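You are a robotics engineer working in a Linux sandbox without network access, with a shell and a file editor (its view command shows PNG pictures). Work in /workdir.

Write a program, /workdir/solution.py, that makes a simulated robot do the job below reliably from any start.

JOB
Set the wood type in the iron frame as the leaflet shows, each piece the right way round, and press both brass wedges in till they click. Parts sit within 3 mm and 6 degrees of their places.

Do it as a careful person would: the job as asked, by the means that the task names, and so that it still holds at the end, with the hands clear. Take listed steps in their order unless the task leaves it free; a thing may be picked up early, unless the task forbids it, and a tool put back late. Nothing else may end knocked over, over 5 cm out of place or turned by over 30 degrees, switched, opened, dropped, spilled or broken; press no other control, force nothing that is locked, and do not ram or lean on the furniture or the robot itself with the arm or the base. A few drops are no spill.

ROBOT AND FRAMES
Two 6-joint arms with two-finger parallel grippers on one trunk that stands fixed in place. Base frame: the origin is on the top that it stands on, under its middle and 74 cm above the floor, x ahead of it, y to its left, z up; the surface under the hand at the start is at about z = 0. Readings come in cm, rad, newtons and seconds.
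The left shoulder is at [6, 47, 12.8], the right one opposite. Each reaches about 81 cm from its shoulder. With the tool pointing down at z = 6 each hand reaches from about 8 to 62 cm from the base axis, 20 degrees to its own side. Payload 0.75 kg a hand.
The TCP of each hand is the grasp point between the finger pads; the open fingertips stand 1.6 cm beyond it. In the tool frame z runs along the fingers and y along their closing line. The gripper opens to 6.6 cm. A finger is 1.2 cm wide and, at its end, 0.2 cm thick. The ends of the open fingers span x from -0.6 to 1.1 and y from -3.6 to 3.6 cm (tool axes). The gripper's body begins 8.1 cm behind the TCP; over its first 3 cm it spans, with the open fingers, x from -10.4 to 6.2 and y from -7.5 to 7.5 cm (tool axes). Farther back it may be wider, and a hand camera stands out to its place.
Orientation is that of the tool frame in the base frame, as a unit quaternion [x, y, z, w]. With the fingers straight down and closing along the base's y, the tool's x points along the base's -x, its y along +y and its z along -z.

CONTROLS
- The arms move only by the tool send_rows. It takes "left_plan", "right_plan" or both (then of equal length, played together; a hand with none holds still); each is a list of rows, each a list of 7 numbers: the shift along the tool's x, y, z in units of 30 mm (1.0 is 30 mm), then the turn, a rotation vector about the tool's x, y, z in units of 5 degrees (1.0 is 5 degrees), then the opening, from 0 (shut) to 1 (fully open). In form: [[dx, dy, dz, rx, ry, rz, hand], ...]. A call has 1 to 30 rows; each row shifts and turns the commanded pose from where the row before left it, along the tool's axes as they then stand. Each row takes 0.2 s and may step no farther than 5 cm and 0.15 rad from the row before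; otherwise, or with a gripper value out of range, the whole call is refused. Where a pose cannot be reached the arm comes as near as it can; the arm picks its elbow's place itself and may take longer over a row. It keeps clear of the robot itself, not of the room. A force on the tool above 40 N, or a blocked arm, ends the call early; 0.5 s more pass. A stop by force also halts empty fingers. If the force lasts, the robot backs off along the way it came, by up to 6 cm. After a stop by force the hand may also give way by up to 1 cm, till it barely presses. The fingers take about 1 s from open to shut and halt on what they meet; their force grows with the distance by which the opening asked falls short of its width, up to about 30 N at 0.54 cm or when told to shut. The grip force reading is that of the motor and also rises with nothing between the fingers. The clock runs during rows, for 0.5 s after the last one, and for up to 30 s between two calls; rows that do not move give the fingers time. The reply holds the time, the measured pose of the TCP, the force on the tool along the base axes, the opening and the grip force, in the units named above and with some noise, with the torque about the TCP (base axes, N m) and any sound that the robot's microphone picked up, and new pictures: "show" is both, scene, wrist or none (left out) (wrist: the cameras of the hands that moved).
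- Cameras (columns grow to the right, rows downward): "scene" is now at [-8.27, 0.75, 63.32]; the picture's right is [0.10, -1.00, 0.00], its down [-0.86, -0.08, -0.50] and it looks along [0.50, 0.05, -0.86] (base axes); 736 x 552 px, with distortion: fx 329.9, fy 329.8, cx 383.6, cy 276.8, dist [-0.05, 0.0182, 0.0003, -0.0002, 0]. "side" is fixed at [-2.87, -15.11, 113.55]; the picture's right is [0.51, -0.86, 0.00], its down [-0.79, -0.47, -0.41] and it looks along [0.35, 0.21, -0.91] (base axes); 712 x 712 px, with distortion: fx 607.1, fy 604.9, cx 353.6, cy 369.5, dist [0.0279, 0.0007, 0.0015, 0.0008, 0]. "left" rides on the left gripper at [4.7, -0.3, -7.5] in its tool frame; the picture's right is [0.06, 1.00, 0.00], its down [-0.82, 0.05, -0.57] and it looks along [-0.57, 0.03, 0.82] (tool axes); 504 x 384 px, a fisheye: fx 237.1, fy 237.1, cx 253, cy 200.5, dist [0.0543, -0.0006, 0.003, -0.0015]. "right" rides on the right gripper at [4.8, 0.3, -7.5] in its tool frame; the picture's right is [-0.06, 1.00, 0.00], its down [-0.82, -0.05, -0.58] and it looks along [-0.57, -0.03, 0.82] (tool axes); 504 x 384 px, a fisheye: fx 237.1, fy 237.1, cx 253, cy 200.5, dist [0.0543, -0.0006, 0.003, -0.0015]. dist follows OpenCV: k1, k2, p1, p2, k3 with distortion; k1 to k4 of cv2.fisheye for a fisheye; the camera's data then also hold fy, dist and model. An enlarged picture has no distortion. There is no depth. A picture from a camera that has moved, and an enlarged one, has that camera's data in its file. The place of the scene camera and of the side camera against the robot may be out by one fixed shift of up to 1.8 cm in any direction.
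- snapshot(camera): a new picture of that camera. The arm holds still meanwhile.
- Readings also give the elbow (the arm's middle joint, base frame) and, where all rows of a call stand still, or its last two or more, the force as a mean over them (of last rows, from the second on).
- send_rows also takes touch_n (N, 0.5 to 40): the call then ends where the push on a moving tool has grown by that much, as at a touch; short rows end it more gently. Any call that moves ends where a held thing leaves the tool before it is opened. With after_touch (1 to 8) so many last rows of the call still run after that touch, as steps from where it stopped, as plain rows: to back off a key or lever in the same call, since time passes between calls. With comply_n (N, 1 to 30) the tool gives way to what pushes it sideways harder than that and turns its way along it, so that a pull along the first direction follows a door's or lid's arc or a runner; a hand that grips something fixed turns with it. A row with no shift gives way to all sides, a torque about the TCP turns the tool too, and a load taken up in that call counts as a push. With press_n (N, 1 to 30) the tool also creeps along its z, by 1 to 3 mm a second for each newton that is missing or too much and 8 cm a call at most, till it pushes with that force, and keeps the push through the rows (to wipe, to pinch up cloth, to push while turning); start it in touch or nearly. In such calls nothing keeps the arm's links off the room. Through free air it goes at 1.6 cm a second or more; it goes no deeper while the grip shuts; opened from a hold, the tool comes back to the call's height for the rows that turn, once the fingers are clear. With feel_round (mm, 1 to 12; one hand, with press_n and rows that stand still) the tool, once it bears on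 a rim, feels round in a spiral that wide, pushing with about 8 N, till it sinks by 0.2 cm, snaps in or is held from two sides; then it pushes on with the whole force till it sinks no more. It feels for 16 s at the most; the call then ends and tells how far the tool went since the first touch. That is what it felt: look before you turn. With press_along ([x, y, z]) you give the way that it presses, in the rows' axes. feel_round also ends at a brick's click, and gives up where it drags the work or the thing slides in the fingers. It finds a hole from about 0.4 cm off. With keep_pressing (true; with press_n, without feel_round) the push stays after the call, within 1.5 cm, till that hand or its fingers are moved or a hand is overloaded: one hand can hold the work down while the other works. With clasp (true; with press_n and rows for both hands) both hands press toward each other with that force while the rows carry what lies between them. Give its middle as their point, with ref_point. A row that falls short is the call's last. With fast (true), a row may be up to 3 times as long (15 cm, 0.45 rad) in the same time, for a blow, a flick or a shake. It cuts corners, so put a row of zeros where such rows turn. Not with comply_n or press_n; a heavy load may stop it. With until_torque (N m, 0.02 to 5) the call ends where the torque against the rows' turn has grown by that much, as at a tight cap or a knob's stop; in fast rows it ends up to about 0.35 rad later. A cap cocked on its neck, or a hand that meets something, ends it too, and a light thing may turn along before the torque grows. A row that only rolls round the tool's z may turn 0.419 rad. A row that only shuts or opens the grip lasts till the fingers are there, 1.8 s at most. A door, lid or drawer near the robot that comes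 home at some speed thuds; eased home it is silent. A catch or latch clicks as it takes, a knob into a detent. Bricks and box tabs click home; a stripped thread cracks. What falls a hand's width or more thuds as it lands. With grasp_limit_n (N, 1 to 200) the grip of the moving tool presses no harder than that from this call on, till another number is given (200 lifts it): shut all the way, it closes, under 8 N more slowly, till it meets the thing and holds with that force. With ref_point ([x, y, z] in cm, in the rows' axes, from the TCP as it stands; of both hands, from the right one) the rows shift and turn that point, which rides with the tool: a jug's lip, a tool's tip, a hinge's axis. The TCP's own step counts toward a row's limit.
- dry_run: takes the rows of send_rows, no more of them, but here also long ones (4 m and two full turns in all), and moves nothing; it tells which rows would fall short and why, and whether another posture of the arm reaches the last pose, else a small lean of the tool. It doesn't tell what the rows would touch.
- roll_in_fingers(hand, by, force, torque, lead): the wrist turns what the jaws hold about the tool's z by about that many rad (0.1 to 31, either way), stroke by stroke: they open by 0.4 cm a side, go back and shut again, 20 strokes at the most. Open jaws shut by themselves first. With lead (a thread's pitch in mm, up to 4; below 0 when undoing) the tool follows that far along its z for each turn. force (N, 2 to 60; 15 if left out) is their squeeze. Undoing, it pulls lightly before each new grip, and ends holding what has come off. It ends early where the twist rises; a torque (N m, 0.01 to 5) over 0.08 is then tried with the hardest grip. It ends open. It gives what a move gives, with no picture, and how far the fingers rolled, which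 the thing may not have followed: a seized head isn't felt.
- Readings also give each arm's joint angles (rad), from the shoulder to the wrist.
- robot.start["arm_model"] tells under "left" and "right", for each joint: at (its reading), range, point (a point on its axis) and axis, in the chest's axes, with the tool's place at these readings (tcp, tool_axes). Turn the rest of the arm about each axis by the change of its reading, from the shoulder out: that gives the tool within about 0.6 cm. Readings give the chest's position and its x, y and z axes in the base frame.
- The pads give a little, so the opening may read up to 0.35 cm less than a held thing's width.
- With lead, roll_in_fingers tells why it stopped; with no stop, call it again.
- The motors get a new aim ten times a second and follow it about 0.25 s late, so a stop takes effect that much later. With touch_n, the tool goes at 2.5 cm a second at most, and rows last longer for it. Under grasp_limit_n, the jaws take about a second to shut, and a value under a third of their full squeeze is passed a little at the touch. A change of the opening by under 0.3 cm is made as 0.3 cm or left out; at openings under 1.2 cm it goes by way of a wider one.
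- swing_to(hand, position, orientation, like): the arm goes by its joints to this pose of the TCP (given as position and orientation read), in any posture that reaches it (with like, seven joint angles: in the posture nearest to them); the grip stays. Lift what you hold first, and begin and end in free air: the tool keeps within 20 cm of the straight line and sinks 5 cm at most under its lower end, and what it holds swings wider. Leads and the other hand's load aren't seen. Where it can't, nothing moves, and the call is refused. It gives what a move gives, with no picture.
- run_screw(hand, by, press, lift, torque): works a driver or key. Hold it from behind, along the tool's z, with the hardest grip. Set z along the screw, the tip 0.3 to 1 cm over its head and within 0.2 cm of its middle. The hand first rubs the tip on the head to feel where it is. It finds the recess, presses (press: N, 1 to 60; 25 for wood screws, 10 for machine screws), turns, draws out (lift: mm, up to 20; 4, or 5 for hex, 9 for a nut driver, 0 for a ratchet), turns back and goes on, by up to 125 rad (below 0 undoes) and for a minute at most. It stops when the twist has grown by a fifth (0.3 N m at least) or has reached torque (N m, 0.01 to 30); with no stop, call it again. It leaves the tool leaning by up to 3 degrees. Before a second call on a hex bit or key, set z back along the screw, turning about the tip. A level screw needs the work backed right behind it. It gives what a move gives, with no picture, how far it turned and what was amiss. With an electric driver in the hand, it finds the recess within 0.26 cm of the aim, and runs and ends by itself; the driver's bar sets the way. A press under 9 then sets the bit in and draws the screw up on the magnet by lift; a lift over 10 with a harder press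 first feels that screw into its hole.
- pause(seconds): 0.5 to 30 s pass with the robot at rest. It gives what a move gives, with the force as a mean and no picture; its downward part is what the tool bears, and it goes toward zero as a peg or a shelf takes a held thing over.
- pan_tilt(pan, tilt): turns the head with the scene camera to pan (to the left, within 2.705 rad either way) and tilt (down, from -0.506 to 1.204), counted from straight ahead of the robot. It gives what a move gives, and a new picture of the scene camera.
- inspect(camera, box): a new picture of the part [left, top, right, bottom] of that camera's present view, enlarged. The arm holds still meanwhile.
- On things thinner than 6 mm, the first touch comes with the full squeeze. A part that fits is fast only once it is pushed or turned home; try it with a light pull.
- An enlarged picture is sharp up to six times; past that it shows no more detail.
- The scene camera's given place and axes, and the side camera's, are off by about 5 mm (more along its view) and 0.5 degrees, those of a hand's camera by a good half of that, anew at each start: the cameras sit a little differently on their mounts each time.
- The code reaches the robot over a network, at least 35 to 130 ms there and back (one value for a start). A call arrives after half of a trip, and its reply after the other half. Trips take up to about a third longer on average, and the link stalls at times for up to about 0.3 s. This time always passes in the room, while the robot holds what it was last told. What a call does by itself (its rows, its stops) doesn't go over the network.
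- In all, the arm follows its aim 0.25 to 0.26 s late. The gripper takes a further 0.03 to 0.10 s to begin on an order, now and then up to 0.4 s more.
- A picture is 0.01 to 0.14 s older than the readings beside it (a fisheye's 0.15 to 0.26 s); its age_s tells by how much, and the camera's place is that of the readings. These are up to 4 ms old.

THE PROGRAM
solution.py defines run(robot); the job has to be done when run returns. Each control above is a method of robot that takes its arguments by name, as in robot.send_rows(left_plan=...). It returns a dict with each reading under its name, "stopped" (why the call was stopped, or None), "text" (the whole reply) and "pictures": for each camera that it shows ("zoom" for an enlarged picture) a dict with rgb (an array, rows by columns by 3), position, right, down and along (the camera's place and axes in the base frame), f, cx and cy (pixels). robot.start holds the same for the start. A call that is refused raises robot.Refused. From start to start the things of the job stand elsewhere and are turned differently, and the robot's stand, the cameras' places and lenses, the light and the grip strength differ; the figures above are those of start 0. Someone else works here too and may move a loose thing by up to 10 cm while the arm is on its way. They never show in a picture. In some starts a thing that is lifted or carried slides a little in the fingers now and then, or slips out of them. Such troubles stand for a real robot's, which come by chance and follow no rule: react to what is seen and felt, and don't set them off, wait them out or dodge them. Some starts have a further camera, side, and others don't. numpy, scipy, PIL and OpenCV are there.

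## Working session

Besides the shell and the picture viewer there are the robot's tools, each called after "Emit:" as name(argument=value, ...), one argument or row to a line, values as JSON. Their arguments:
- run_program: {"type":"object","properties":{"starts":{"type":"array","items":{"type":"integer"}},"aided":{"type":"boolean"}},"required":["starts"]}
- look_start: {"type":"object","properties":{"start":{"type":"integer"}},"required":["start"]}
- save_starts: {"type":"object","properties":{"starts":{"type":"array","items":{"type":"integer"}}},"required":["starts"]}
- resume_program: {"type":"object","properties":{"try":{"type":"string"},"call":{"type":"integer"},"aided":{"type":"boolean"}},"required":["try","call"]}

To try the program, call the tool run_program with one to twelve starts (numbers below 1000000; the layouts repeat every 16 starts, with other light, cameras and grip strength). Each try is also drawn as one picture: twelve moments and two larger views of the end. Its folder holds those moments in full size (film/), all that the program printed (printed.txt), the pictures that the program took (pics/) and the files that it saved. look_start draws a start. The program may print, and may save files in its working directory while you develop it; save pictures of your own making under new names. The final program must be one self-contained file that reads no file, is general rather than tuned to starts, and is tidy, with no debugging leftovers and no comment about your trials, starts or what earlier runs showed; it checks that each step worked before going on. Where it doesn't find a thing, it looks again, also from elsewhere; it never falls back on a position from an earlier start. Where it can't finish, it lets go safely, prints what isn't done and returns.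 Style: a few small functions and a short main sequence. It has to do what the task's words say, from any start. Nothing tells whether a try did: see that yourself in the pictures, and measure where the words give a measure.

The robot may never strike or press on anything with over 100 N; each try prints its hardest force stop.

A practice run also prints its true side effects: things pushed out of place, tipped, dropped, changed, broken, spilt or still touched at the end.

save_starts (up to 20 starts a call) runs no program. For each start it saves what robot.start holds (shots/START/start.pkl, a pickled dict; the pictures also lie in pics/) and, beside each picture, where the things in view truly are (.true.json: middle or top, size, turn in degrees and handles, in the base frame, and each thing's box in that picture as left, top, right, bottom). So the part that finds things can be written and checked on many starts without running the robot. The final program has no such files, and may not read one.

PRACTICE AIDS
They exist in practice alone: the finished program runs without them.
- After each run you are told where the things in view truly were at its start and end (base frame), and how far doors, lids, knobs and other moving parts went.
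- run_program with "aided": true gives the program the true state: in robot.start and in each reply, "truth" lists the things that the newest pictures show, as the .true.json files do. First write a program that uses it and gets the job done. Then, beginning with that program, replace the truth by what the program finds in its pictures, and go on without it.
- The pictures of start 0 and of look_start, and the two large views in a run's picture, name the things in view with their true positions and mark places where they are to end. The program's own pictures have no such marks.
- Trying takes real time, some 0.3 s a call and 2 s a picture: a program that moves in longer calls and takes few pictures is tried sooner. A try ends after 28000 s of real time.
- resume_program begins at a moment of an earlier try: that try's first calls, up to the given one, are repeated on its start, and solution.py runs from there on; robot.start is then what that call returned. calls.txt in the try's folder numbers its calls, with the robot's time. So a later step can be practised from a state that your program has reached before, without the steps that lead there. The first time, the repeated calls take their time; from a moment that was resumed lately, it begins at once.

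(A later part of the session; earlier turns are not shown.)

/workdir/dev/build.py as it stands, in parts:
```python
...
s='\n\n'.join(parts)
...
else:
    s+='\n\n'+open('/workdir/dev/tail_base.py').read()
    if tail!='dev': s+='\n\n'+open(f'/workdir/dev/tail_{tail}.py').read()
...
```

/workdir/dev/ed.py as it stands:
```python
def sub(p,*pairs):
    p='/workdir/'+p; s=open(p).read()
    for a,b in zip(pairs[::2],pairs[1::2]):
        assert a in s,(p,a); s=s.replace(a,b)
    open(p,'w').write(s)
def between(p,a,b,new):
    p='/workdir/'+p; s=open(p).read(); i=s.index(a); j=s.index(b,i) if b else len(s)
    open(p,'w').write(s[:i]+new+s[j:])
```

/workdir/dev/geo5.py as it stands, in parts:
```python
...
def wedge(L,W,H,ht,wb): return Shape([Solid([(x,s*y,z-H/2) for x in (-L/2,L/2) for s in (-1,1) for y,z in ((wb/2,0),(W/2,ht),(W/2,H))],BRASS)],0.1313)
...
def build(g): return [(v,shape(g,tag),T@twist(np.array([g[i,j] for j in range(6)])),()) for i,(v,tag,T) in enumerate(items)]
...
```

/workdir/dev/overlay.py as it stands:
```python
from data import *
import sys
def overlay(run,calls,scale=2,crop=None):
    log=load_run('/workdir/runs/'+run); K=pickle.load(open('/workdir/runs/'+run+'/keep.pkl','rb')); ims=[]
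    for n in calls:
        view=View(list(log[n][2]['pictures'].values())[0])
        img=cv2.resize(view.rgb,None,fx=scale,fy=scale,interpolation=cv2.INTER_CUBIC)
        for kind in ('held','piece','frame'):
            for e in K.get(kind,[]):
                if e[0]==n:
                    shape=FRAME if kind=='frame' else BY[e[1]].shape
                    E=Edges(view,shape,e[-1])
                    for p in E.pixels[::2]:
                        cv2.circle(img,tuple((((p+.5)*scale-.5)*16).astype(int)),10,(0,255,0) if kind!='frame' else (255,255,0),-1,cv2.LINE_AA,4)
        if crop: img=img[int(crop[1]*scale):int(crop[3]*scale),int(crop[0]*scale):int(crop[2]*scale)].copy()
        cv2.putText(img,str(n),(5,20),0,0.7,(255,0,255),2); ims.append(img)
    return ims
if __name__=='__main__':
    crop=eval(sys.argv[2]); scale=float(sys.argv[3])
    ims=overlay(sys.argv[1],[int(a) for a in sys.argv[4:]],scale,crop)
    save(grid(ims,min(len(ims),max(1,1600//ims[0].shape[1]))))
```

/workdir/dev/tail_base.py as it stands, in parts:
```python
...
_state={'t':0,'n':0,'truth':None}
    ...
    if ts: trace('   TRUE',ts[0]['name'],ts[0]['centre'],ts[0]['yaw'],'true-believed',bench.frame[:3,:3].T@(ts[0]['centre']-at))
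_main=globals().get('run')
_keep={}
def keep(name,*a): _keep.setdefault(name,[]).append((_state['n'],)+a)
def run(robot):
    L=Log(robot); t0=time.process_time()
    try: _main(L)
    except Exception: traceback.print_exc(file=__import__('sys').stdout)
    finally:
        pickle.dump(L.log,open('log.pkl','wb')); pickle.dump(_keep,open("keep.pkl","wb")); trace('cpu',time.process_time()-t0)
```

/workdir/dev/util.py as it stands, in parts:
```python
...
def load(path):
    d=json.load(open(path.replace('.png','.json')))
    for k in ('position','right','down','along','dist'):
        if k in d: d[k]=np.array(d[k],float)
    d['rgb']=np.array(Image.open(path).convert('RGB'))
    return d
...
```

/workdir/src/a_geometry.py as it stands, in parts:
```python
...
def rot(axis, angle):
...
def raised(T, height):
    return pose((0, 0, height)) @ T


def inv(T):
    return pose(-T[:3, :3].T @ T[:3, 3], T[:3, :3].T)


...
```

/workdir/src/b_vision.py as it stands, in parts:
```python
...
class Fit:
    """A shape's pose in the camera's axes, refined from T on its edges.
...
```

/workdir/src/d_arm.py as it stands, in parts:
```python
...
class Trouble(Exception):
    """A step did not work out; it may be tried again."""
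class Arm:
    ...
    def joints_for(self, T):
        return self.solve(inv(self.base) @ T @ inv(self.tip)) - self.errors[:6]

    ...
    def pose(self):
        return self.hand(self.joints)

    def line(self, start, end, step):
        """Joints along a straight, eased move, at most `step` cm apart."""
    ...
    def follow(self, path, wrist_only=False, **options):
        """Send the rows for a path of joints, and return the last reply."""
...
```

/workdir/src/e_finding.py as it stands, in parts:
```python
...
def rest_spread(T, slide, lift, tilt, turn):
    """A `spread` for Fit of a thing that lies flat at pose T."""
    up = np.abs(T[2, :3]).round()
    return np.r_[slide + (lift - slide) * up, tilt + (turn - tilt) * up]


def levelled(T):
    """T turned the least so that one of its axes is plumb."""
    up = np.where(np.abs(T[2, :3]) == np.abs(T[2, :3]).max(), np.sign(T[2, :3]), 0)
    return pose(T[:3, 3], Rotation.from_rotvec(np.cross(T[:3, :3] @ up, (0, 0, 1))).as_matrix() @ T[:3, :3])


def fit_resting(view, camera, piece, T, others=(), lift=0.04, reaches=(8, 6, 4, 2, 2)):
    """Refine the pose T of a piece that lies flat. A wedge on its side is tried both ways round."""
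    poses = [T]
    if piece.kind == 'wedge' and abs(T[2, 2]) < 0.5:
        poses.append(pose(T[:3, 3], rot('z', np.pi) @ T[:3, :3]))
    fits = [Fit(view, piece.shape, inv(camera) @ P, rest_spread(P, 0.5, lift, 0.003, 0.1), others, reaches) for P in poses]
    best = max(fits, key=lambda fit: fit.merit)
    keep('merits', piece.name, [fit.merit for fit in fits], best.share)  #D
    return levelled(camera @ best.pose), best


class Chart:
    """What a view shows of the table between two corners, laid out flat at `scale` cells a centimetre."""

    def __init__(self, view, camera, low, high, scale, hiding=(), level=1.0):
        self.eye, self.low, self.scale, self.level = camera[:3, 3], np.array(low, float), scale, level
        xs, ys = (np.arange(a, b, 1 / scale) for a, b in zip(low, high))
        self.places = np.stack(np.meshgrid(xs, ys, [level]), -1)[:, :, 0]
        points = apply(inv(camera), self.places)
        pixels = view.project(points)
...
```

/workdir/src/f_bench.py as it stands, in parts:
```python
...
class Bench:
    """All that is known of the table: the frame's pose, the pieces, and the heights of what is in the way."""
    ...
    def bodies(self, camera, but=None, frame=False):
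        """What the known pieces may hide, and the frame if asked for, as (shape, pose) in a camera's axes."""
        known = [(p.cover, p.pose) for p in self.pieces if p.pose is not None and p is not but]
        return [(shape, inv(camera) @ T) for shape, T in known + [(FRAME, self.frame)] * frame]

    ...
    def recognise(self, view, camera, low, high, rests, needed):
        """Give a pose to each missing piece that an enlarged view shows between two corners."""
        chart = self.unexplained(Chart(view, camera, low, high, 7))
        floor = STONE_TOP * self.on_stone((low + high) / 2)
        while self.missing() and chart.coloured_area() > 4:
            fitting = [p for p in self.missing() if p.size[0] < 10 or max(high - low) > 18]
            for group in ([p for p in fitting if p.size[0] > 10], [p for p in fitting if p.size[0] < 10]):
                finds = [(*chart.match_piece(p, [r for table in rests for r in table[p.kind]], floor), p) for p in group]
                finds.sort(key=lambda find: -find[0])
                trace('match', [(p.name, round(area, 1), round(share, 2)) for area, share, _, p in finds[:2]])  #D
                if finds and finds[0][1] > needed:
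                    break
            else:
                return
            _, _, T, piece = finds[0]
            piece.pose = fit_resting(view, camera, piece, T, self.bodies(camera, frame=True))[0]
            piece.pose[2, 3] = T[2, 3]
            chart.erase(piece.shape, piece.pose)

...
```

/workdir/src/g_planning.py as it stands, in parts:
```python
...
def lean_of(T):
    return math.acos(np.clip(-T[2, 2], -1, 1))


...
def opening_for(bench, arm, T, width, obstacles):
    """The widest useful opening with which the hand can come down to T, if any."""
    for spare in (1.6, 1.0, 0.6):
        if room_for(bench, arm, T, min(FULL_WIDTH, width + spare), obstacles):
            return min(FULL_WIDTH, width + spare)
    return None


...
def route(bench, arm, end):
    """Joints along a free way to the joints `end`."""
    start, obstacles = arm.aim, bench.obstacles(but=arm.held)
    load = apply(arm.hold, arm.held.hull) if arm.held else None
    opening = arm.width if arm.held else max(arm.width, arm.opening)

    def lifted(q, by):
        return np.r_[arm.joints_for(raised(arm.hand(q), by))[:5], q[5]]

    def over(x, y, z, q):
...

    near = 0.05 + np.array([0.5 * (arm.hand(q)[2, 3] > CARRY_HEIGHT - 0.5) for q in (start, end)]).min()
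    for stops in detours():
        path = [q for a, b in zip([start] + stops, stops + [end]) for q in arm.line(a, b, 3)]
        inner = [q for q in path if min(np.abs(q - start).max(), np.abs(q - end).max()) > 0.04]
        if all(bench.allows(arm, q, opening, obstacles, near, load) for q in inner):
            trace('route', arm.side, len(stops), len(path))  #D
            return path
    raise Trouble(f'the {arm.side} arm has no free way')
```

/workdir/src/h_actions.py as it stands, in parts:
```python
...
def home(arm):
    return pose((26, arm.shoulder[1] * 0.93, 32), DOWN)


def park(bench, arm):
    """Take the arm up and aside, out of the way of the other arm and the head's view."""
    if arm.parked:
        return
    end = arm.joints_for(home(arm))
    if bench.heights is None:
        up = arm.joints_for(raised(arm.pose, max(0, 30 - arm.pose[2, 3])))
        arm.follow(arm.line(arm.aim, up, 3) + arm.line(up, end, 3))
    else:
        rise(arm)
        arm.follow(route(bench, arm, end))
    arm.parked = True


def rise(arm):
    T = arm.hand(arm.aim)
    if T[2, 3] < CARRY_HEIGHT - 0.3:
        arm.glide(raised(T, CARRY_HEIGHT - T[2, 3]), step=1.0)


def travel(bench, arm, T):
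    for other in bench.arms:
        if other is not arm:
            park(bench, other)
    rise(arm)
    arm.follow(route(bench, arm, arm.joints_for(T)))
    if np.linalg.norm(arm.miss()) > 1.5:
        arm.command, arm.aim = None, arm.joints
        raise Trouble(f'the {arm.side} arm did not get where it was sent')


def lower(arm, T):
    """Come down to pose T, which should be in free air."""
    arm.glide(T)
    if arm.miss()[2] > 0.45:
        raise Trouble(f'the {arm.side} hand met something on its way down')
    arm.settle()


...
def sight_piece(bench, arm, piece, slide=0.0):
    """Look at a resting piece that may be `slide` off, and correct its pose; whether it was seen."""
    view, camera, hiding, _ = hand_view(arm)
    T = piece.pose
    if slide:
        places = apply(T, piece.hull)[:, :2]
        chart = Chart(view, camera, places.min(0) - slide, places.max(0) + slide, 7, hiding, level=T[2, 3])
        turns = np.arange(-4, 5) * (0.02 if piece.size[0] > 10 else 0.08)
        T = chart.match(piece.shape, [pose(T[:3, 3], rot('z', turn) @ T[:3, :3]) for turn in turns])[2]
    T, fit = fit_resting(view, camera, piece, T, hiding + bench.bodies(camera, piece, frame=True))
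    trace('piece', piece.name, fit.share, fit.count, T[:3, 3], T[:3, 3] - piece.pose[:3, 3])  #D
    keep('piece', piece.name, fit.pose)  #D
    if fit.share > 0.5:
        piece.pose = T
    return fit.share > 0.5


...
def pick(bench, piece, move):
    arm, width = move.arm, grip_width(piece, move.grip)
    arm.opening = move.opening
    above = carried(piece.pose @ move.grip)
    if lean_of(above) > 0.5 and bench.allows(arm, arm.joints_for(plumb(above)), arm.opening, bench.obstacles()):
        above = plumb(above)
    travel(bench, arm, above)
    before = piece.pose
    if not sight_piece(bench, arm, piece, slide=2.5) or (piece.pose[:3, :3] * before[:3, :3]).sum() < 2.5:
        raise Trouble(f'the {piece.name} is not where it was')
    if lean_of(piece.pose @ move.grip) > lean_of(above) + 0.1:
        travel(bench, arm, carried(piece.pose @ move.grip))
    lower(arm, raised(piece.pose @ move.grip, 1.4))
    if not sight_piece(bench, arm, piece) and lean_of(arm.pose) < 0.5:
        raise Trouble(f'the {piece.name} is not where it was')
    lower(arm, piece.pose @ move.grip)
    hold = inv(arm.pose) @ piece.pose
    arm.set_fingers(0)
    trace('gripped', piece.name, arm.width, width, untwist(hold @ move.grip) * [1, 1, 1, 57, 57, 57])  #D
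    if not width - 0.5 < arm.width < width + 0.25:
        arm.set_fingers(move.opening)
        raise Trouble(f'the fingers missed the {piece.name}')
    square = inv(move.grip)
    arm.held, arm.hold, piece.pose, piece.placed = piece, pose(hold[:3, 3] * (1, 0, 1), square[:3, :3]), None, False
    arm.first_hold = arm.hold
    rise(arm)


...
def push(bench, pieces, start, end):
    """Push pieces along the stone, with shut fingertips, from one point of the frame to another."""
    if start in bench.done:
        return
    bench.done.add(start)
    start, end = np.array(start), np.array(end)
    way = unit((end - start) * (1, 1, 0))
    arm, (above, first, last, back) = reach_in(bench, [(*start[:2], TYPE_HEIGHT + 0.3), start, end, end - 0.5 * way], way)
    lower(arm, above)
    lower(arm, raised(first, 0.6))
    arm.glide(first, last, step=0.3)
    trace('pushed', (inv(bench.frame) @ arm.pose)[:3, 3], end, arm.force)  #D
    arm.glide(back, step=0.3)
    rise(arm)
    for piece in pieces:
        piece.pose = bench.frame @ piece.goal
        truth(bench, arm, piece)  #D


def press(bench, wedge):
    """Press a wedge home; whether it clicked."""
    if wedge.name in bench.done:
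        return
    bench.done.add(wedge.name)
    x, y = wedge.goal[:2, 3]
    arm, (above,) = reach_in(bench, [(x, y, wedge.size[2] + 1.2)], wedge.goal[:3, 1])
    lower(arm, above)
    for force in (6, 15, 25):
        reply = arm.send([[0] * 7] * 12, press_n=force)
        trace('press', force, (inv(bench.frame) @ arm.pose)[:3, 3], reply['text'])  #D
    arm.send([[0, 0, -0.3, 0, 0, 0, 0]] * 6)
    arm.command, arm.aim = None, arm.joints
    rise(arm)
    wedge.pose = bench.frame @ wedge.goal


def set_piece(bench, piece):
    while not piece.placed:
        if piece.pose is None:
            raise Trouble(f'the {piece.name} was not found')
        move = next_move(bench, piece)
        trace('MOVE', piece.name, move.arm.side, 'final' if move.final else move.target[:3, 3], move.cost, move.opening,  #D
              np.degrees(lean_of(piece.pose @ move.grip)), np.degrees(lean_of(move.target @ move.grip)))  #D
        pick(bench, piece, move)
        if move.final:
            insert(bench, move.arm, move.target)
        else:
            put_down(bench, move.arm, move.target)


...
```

View /workdir/pics/a.png

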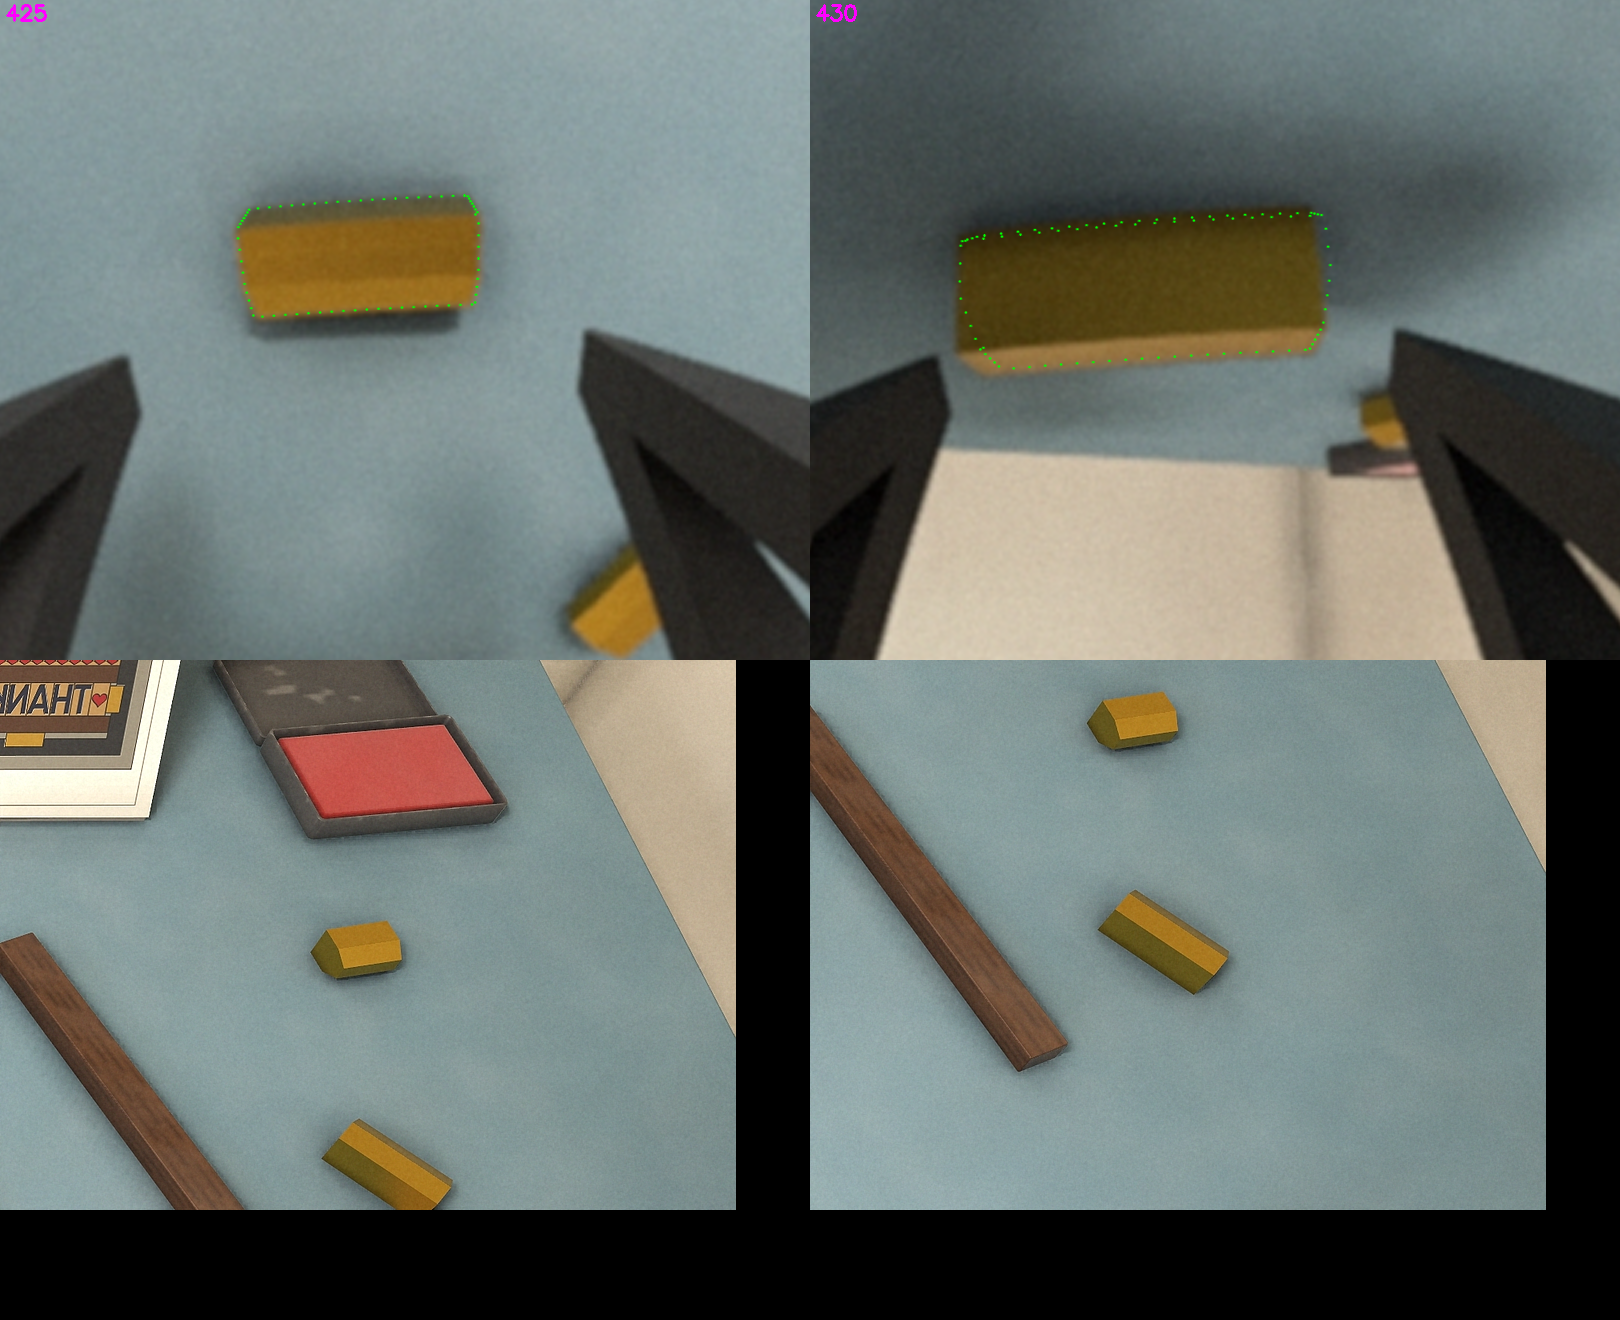

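```bash
cd /workdir/dev; python - <<'E'
from ed import *
between('src/e_finding.py','def fit_resting','class Chart','''def fit_resting(view, camera, piece, T, others=(), either_way=False):
    """Refine the pose T of a piece that lies flat, if asked for also turned half round."""
    poses = [T]
    if either_way and not (piece.symmetric and abs(T[2, 2]) > 0.5):
        poses.append(pose(T[:3, 3], rot('z', np.pi) @ T[:3, :3]))
    spread = rest_spread(T, 0.5, 0.15, 0.003, 0.1)
    fits = [Fit(view, piece.shape, inv(camera) @ P, spread, others, reaches=(12, 8, 6, 4, 2, 2)) for P in poses]
    best = max(fits, key=lambda fit: fit.merit)
    keep('merits', piece.name, [fit.merit for fit in fits], best.share)  #D
    return levelled(camera @ best.pose), best


''')
sub('src/f_bench.py','self.bodies(camera, frame=True))[0]','self.bodies(camera, frame=True), either_way=True)[0]')
sub('src/h_actions.py','hiding + bench.bodies(camera, piece, frame=True))\n    trace','hiding + bench.bodies(camera, piece, frame=True), either_way=slide > 1)\n    trace',
'''    if not sight_piece(bench, arm, piece) and lean_of(arm.pose) < 0.5:''','''    if not sight_piece(bench, arm, piece, slide=0.8) and lean_of(arm.pose) < 0.5:''',
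'''    """Come down to pose T, which should be in free air."""
''','''    """Come down to pose T, which should be in free air."""
    if np.abs(arm.joints_for(T) - arm.aim).max() > 0.6:
        raise Trouble(f'the {arm.side} hand would have to swing round too low down')
''','''    end = arm.joints_for(home(arm))
    if bench.heights is None:
        up = arm.joints_for(raised(arm.pose, max(0, 30 - arm.pose[2, 3])))
        arm.follow(arm.line(arm.aim, up, 3) + arm.line(up, end, 3))
    else:
        rise(arm)
        arm.follow(route(bench, arm, end))
    arm.parked = True
''','''    rise(arm)
    end, up = arm.joints_for(home(arm)), arm.joints_for(raised(arm.pose, max(0, 25 - arm.pose[2, 3])))
    path = None if bench.heights is None else route(bench, arm, end)
    arm.follow(path or arm.line(arm.aim, up, 3) + arm.line(up, end, 3))
    arm.parked = True
''','''    arm.follow(route(bench, arm, arm.joints_for(T)))
''','''    path = route(bench, arm, arm.joints_for(T))
    if path is None:
        raise Trouble(f'the {arm.side} arm has no free way')
    arm.follow(path)
''','''def set_piece(bench, piece):
''','''def set_piece(bench, piece):
    save_state(bench)  #D
''','''    if start in bench.done:''','''    save_state(bench)  #D
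    if start in bench.done:''','''    if wedge.name in bench.done:''','''    save_state(bench)  #D
    if wedge.name in bench.done:''')
sub('src/g_planning.py',"    raise Trouble(f'the {arm.side} arm has no free way')","    return None",'"""Joints along a free way to the joints `end`."""','"""Joints along a free way to the joints `end`, if there is one."""')
sub('dev/tail_base.py','''_main=globals()''','''import os
RESUME='/workdir/dev/resume.txt'
_resume=pickle.load(open(open(RESUME).read().strip(),'rb')) if os.path.exists(RESUME) else None
_saved={}
def save_state(bench):
    names=[p.name for p in bench.pieces]
    st=dict(bench={k:v for k,v in vars(bench).items() if k not in('robot','pieces','arms')},
        pieces=[{k:v for k,v in vars(p).items() if k not in('shape','cover')} for p in bench.pieces],
        arms=[{k:(v.name if k=='held' and v else v) for k,v in vars(a).items() if k!='robot'} for a in bench.arms],
        start={k:v for k,v in bench.robot.start.items() if k!='truth'})
    st['start']['pictures']={c:dict(p,rgb=np.zeros_like(p['rgb'][:,:,:3]) if 0 else p['rgb']) for c,p in st['start']['pictures'].items() if c in('left','right')}
    os.makedirs('states',exist_ok=True)
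    _saved[_state['n']+_offset]=pickle.dumps({k:v for k,v in st.items() if k!='start'}); _saved['start']=st['start']
_offset=0
if _resume:
    _n=int(open('/workdir/dev/resume_call.txt').read()); _offset=_n
    _st=pickle.loads(_resume[_n]); _init=Bench.__init__; _ready=get_ready
    def _restore(s,robot):
        now=robot.start; robot.start=_resume['start']; _init(s,robot); vars(s).update(_st['bench'])
        for p,d in zip(s.pieces,_st['pieces']): p.pose,p.placed=d['pose'],d['placed']; vars(p).update({k:v for k,v in d.items() if k in('snug','clicked','failures')})
        for a,d in zip(s.arms,_st['arms']):
            vars(a).update(d); a.held=next((p for p in s.pieces if p.name==d['held']),None)
        if 'truth' in now: robot.start=dict(robot.start,truth=now['truth'])
    Bench.__init__=_restore
    def get_ready(bench):
        global get_ready
        get_ready=_ready
_main=globals()''','''pickle.dump(L.log,''','''pickle.dump(_saved,open('states.pkl','wb')); pickle.dump(L.log,''')
sub('dev/tail_base.py',"    os.makedirs('states',exist_ok=True)\n","")
open('/workdir/dev/build.py','a').write('''import os
if os.path.exists('/workdir/dev/resume.txt'): os.remove('/workdir/dev/resume.txt')
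if len(sys.argv)>3:
    open('/workdir/dev/resume.txt','w').write(f'/workdir/runs/{sys.argv[2]}/states.pkl'); open('/workdir/dev/resume_call.txt','w').write(sys.argv[3])
''')
E
echo "def save_state(*a): pass" >> lib.py; cd ..; python dev/build.py
```

```text
built 1566 lines
```

Emit:
run_program(
  starts=[0,1],
  aided=true,
)

```text
start 0: the program ran to its end; ended at 239 s after 123 calls; force stops 0; side effects: none; picture: runs/014_start0/film.png
truly, at the start (base frame, cm): star type block middle [16.2, 28.3, 1.2], turned -61.0 degrees; letter s type block middle [43.1, 44.9, 1.2], turned 151.0 degrees; letter k type block middle [15.9, 22.1, 1.2], turned 122.0 degrees; letter n type block middle [31.8, 52.8, 1.2], turned -43.0 degrees; letter a type block middle [26.3, 47.2, 1.2], turned 87.0 degrees; letter h type block middle [30.9, 26.8, 1.2], turned 162.0 degrees; letter t type block middle [42.9, 32.6, 1.2], turned 56.0 degrees; heart type block middle [18.0, 14.2, 1.2], turned -5.0 degrees; diamond border strip middle [25.1, -12.3, 1.2], turned -8.0 degrees; spacing stick middle [35.3, -32.7, 0.7], turned -157.0 degrees; spacing stick middle [35.8, -22.5, 0.7], turned -2.0 degrees; long brass wedge middle [31.8, -44.2, 0.9], turned -135.0 degrees; short brass wedge middle [44.9, -46.5, 0.9], turned -168.0 degrees; type layout card middle [64.9, 26.4, 10.7], turned -98.0 degrees; leaflet middle [63.8, -16.6, 13.3], turned -88.0 degrees
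truly, at the end (base frame, cm): star type block middle [16.2, 28.3, 1.2], turned -61.0 degrees; letter s type block middle [43.1, 44.9, 1.2], turned 151.0 degrees; letter k type block middle [15.9, 22.1, 1.2], turned 122.0 degrees; letter n type block middle [31.8, 52.8, 1.2], turned -43.0 degrees; letter a type block middle [26.3, 47.2, 1.2], turned 87.0 degrees; letter h type block middle [30.9, 26.8, 1.2], turned 162.0 degrees; letter t type block middle [42.9, 32.6, 1.2], turned 56.0 degrees; heart type block middle [18.0, 14.2, 1.2], turned -5.0 degrees; diamond border strip middle [25.1, -12.3, 1.2], turned -8.0 degrees; spacing stick middle [35.3, -32.7, 0.7], turned -157.0 degrees; spacing stick middle [35.8, -22.5, 0.7], turned -2.0 degrees; long brass wedge middle [31.8, -44.2, 0.9], turned -135.0 degrees; short brass wedge middle [44.9, -46.5, 0.9], turned -168.0 degrees; leaflet middle [63.8, -16.6, 13.3], turned -88.0 degrees
Looking again, because the diamond strip is not where it was.
Looking again, because the diamond strip is not where it was.
Looking again, because the diamond strip is not where it was.
Looking again, because the diamond strip is not where it was.

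start 1: the program ran to its end; ended at 1236 s after 576 calls; force stops 0; side effects: ty short quoin is still touched; picture: runs/014_start1/film.png
truly, at the start (base frame, cm): star type block middle [9.0, 0.5, 1.2], turned 55.0 degrees; letter s type block middle [26.4, 29.6, 1.2], turned -109.0 degrees; letter k type block middle [29.0, 13.5, 1.2], turned -26.0 degrees; letter n type block middle [20.8, 20.5, 1.2], turned -155.0 degrees; letter a type block middle [42.4, 18.4, 1.2], turned 113.0 degrees; letter h type block middle [39.5, 12.1, 1.2], turned -68.0 degrees; letter t type block middle [34.4, 24.2, 1.2], turned -18.0 degrees; heart type block middle [31.0, 35.6, 1.2], turned -136.0 degrees; diamond border strip middle [9.9, -24.7, 1.2], turned 160.0 degrees; spacing stick middle [34.9, -39.8, 0.7], turned 2.0 degrees; spacing stick middle [34.1, -47.1, 0.7], turned 162.0 degrees; long brass wedge middle [26.7, -63.0, 0.9], turned -98.0 degrees; short brass wedge middle [28.9, -56.1, 0.9], turned -171.0 degrees; type layout card middle [56.8, 18.1, 10.7], turned -93.0 degrees; leaflet middle [58.8, -30.1, 13.3], turned -95.0 degrees
truly, at the end (base frame, cm): star type block middle [30.2, -0.5, 3.2], turned -90.0 degrees; letter s type block middle [30.1, -2.9, 3.2], turned -90.0 degrees; letter k type block middle [30.1, -5.5, 3.2], turned -90.0 degrees; letter n type block middle [30.1, -8.2, 3.2], turned -90.0 degrees; letter a type block middle [30.1, -11.1, 3.2], turned -90.0 degrees; letter h type block middle [30.1, -13.9, 3.2], turned -90.0 degrees; letter t type block middle [30.1, -16.4, 3.2], turned -90.0 degrees; heart type block middle [30.1, -18.7, 3.2], turned -90.0 degrees; diamond border strip middle [34.9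, -10.0, 3.2], turned 90.0 degrees; spacing stick middle [27.0, -10.1, 2.7], turned 90.0 degrees; spacing stick middle [33.3, -10.0, 2.7], turned -90.0 degrees; long brass wedge middle [24.9, -10.0, 3.1], turned 90.0 degrees; short brass wedge middle [30.0, -21.1, 8.1], turned 90.0 degrees; leaflet middle [58.8, -30.1, 13.3], turned -95.0 degrees
Looking again, because the short wedge cannot be made out in the hand.
Traceback (most recent call last):
  File "solution.py", line 1563, in run
    try: _main(L)
         ~~~~~^^^
  File "solution.py", line 1497, in run
    set_type(bench)
    ~~~~~~~~^^^^^^^
  File "solution.py", line 1484, in set_type
    set_piece(bench, wedge)
    ~~~~~~~~~^^^^^^^^^^^^^^
  File "solution.py", line 1451, in set_piece
    insert(bench, move.arm, move.target)
    ~~~~~~^^^^^^^^^^^^^^^^^^^^^^^^^^^^^^
  File "solution.py", line 1351, in insert
    sight_held(bench, arm)
    ~~~~~~~~~~^^^^^^^^^^^^
  File "solution.py", line 1246, in sight_held
    scores = Edges(view, piece.shape, gripped, others).scores(np.array(slips), 3)
  File "solution.py", line 251, in scores
    step = self.view.sample(pixels + half, image) - self.view.sample(pixels - half, image)
           ~~~~~~~~~~~~~~~~^^^^^^^^^^^^^^^^^^^^^^
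  File "solution.py", line 194, in sample
    return cv2.remap(self.tones if image is None else image, pixels[..., 0], pixels[..., 1],
           ~~~~~~~~~^^^^^^^^^^^^^^^^^^^^^^^^^^^^^^^^^^^^^^^^^^^^^^^^^^^^^^^^^^^^^^^^^^^^^^^^
cv2.error: OpenCV(4.12.0) /io/opencv/modules/imgproc/src/imgwarp.cpp:1703: error: (-215:Assertion failed) !_map1.empty() in function 'remap'
```

```bash
cd /workdir; grep -e "piece " runs/014_start0/trace.txt | head -4; grep -v -e match -e route -e settle runs/014_start1/trace.txt | awk '/MOVE long/{f=1} f' | cut -c1-150 | grep -v -e '^left' -e '^right' -e ^chest -e ^head; grep -n -i -e click -e sound runs/014_start1/trace.txt
```

```text
[66 163] piece diamond strip 0.46 429 [ 26.61 -10.53   1.26] [1.05 0.58 0.11]
[85 188] piece diamond strip 0.46 428 [ 26.58 -10.54   1.25] [1.02 0.58 0.1 ]
[104 214] piece diamond strip 0.44 410 [ 26.64 -10.53   1.21] [1.08 0.59 0.06]
[123 239] piece diamond strip 0.43 395 [ 26.6  -10.54   1.24] [1.04 0.57 0.09]
[472 961] MOVE long wedge right final 2.00 6.60 50.00 40.00
[475 972] piece long wedge 0.98 139 [ 27.68 -63.99   0.77] [ 0.1  -0.09 -0.13]
[484 999] piece long wedge 0.99 125 [ 27.74 -63.91   0.82] [0.06 0.08 0.04]
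[487 1005] gripped long wedge 4.94 5.00 [-0.16 -0.05 -0.13  0.2  -0.06  0.08]
[493 1037] held long wedge 1.00 73 [-0.   -0.19 -0.   -8.35  0.    0.26]
[499 1046] held long wedge 1.00 73 [-0.   -0.19 -0.   -8.47  0.    0.18]
[499 1046] frame right 0.94 263 [-0.02 -0.01  0.02 -0.27  0.03  0.06]
[503 1052] touch [ 0.38 -0.17  0.62] [-0.23 -0.02  0.89] aim [-0.21  0.    0.77] [0.1 1.3 2.8] 2.10
[503 1052]    TRUE long brass wedge [24.8, -9.9, 4.3] 91.00 true-believed [-0.84 -0.88 -0.29]
[504 1053] touch [0.3  0.98 0.27] [0.21 0.05 1.  ] aim [0.59 0.   0.77] [ 2.8 12.1 -3.6] 2.13
[504 1053]    TRUE long brass wedge [24.8, -10.3, 4.5] 91.00 true-believed [-0.89 -0.95 -0.2 ]
[506 1061] touch [-0.19  0.68  0.17] [-0.01 -0.02  0.45] aim [0.3  0.   0.25] [ 1.4 -4.5 -1.4] 1.95
[506 1061]    TRUE long brass wedge [24.8, -10.1, 3.9] 90.00 true-believed [-0.87 -0.89 -0.25]
[507 1062] touch [0.49 0.57 0.15] [-0.    0.09  0.36] aim [ 0.1  0.  -0.1] [0.5 6.  5.1] 1.96
[507 1062]    TRUE long brass wedge [24.8, -10.1, 3.8] 90.00 true-believed [-0.87 -0.99 -0.26]
[508 1062] held long wedge 1.00 73 [-0.   -0.1  -0.   -7.96  0.    0.24]
[508 1062] seated [-0.   -0.    0.37] [-0.02  0.57  0.21]
[511 1066] piece long wedge 0.91 96 [ 25.67 -10.97   3.23] [-0.03 -0.    0.13]
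[511 1066] in frame long wedge [ -0.    -0.04   0.13   0.    -0.   178.82]
[511 1066]    TRUE long brass wedge [25.0, -10.1, 3.2] 90.00 true-believed [-0.87 -0.67 -0.03]
[514 1075] frame right 0.92 145 [-0.01  0.02 -0.06  0.05  0.11 -0.07]
[516 1080] press 6 [-0.02 -5.27  2.42] t: 1080.0
[517 1083] press 15 [ 0.03 -5.27  2.29] t: 1083.0
heard: snap
[518 1086] press 25 [ 0.02 -5.27  2.3 ] t: 1086.0
[519 1088] MOVE short wedge right final 2.01 5.00 50.00 40.00
[524 1107] piece short wedge 0.84 98 [ 29.85 -57.02   0.86] [ 0.07  0.14 -0.04]
[531 1121] piece short wedge 0.52 69 [ 29.91 -56.82   0.61] [ 0.06  0.21 -0.25]
[535 1127] gripped short wedge 3.49 3.40 [ 0.03 -0.06 -0.01  0.02  0.3  -0.12]
[540 1146]    slip? 0.61 36 0.62 18
[540 1146] held short wedge 0.61 36 [-0.01  0.17  0.   -7.39 -0.01 -0.13]
[542 1149] held short wedge 0.92 24 [ 0.    0.14 -0.02  0.09  0.01  0.08]
[542 1149] frame right 0.76 152 [-0.01  0.01  0.02  0.07 -0.17 -0.15]
[546 1157] touch [-0.03  0.17  0.43] [-0.02 -0.06  0.75] aim [ 0.   -0.09  0.74] [0.2 0.7 2.3] 2.17
[546 1157]    TRUE short brass wedge [30.1, -21.1, 4.4] -90.00 true-believed [-0.7  -0.74 -0.05]
[547 1158] touch [-0.53 -0.11  0.46] [-0.1   0.24  0.76] aim [0.   0.71 0.74] [-10.8  -3.2   4.9] 2.15
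[547 1158]    TRUE short brass wedge [30.4, -21.1, 4.4] -90.00 true-believed [-0.62 -0.74 -0.06]
[549 1169] touch [-0.58  0.24  0.91] [-0.25  0.02  0.25] aim [0.   0.3  0.25] [ 3.6  2.5 -3.4] 2.34
[549 1169]    TRUE short brass wedge [30.1, -20.9, 3.8] -90.00 true-believed [-0.67 -0.82 -0.15]
[550 1170] touch [-0.02  0.38  0.65] [-0.32  0.   -0.04] aim [ 0.   0.1 -0.1] [0.5 1.4 3.7] 2.35
[550 1170]    TRUE short brass wedge [30.1, -20.9, 3.6] -90.00 true-believed [-0.6  -0.8  -0.06]
[551 1170]    slip? 0.25 14 0.00 0
[551 1170] held short wedge 0.25 14 [ 0.01  0.34 -0.03 -1.19  0.    0.06]
[551 1170] TROUBLE the short wedge cannot be made out in the hand
[557 1193]    slip? 0.50 30 0.99 93
[557 1193] held short wedge 0.99 93 [-0.01  0.06 -0.63 -7.81 -0.01 -0.01]
[564 1211] scene 0.00 0.99
[565 1211] MOVE short wedge right final 0.03 5.00 0.00 0.00
[568 1221] piece short wedge 0.60 60 [ 13.81 -11.56   1.13] [0.02 0.2  0.03]
[571 1225] piece short wedge 0.62 62 [ 13.8  -11.56   1.07] [-0.01 -0.   -0.06]
[573 1228] gripped short wedge 3.32 3.40 [-0.01 -0.   -0.06 -0.14 -0.27  0.58]
[576 1236] cpu 24.97
```

```bash
cd /workdir && ls && ls src dev && wc -l src/*.py
```

```text
dev
pics
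runs
shots
solution.py
src
start0
dev:
arm1.pkl
arm1.py
arm2.pkl
arm2.py
build.py
bundle.py
col.pkl
col.py
data.py
ed.py
fing1.py
fing2.py
geo1.py
geo2.pkl
geo2.py
geo3.py
geo4.py
geo5.py
joints.py
lay.py
lib.py
overlay.py
probe_base.py
show.py
t_find.py
t_plan.py
t_survey.py
t_tmp.py
tail_base.py
tail_p1.py
tail_p2.py
util.py

src:
0_head.py
a_geometry.py
b_vision.py
c_things.py
d_arm.py
e_finding.py
f_bench.py
g_planning.py
h_actions.py
   14 src/0_head.py
  115 src/a_geometry.py
  173 src/b_vision.py
  132 src/c_things.py
  189 src/d_arm.py
  146 src/e_finding.py
  153 src/f_bench.py
  179 src/g_planning.py
  384 src/h_actions.py
 1485 total
```

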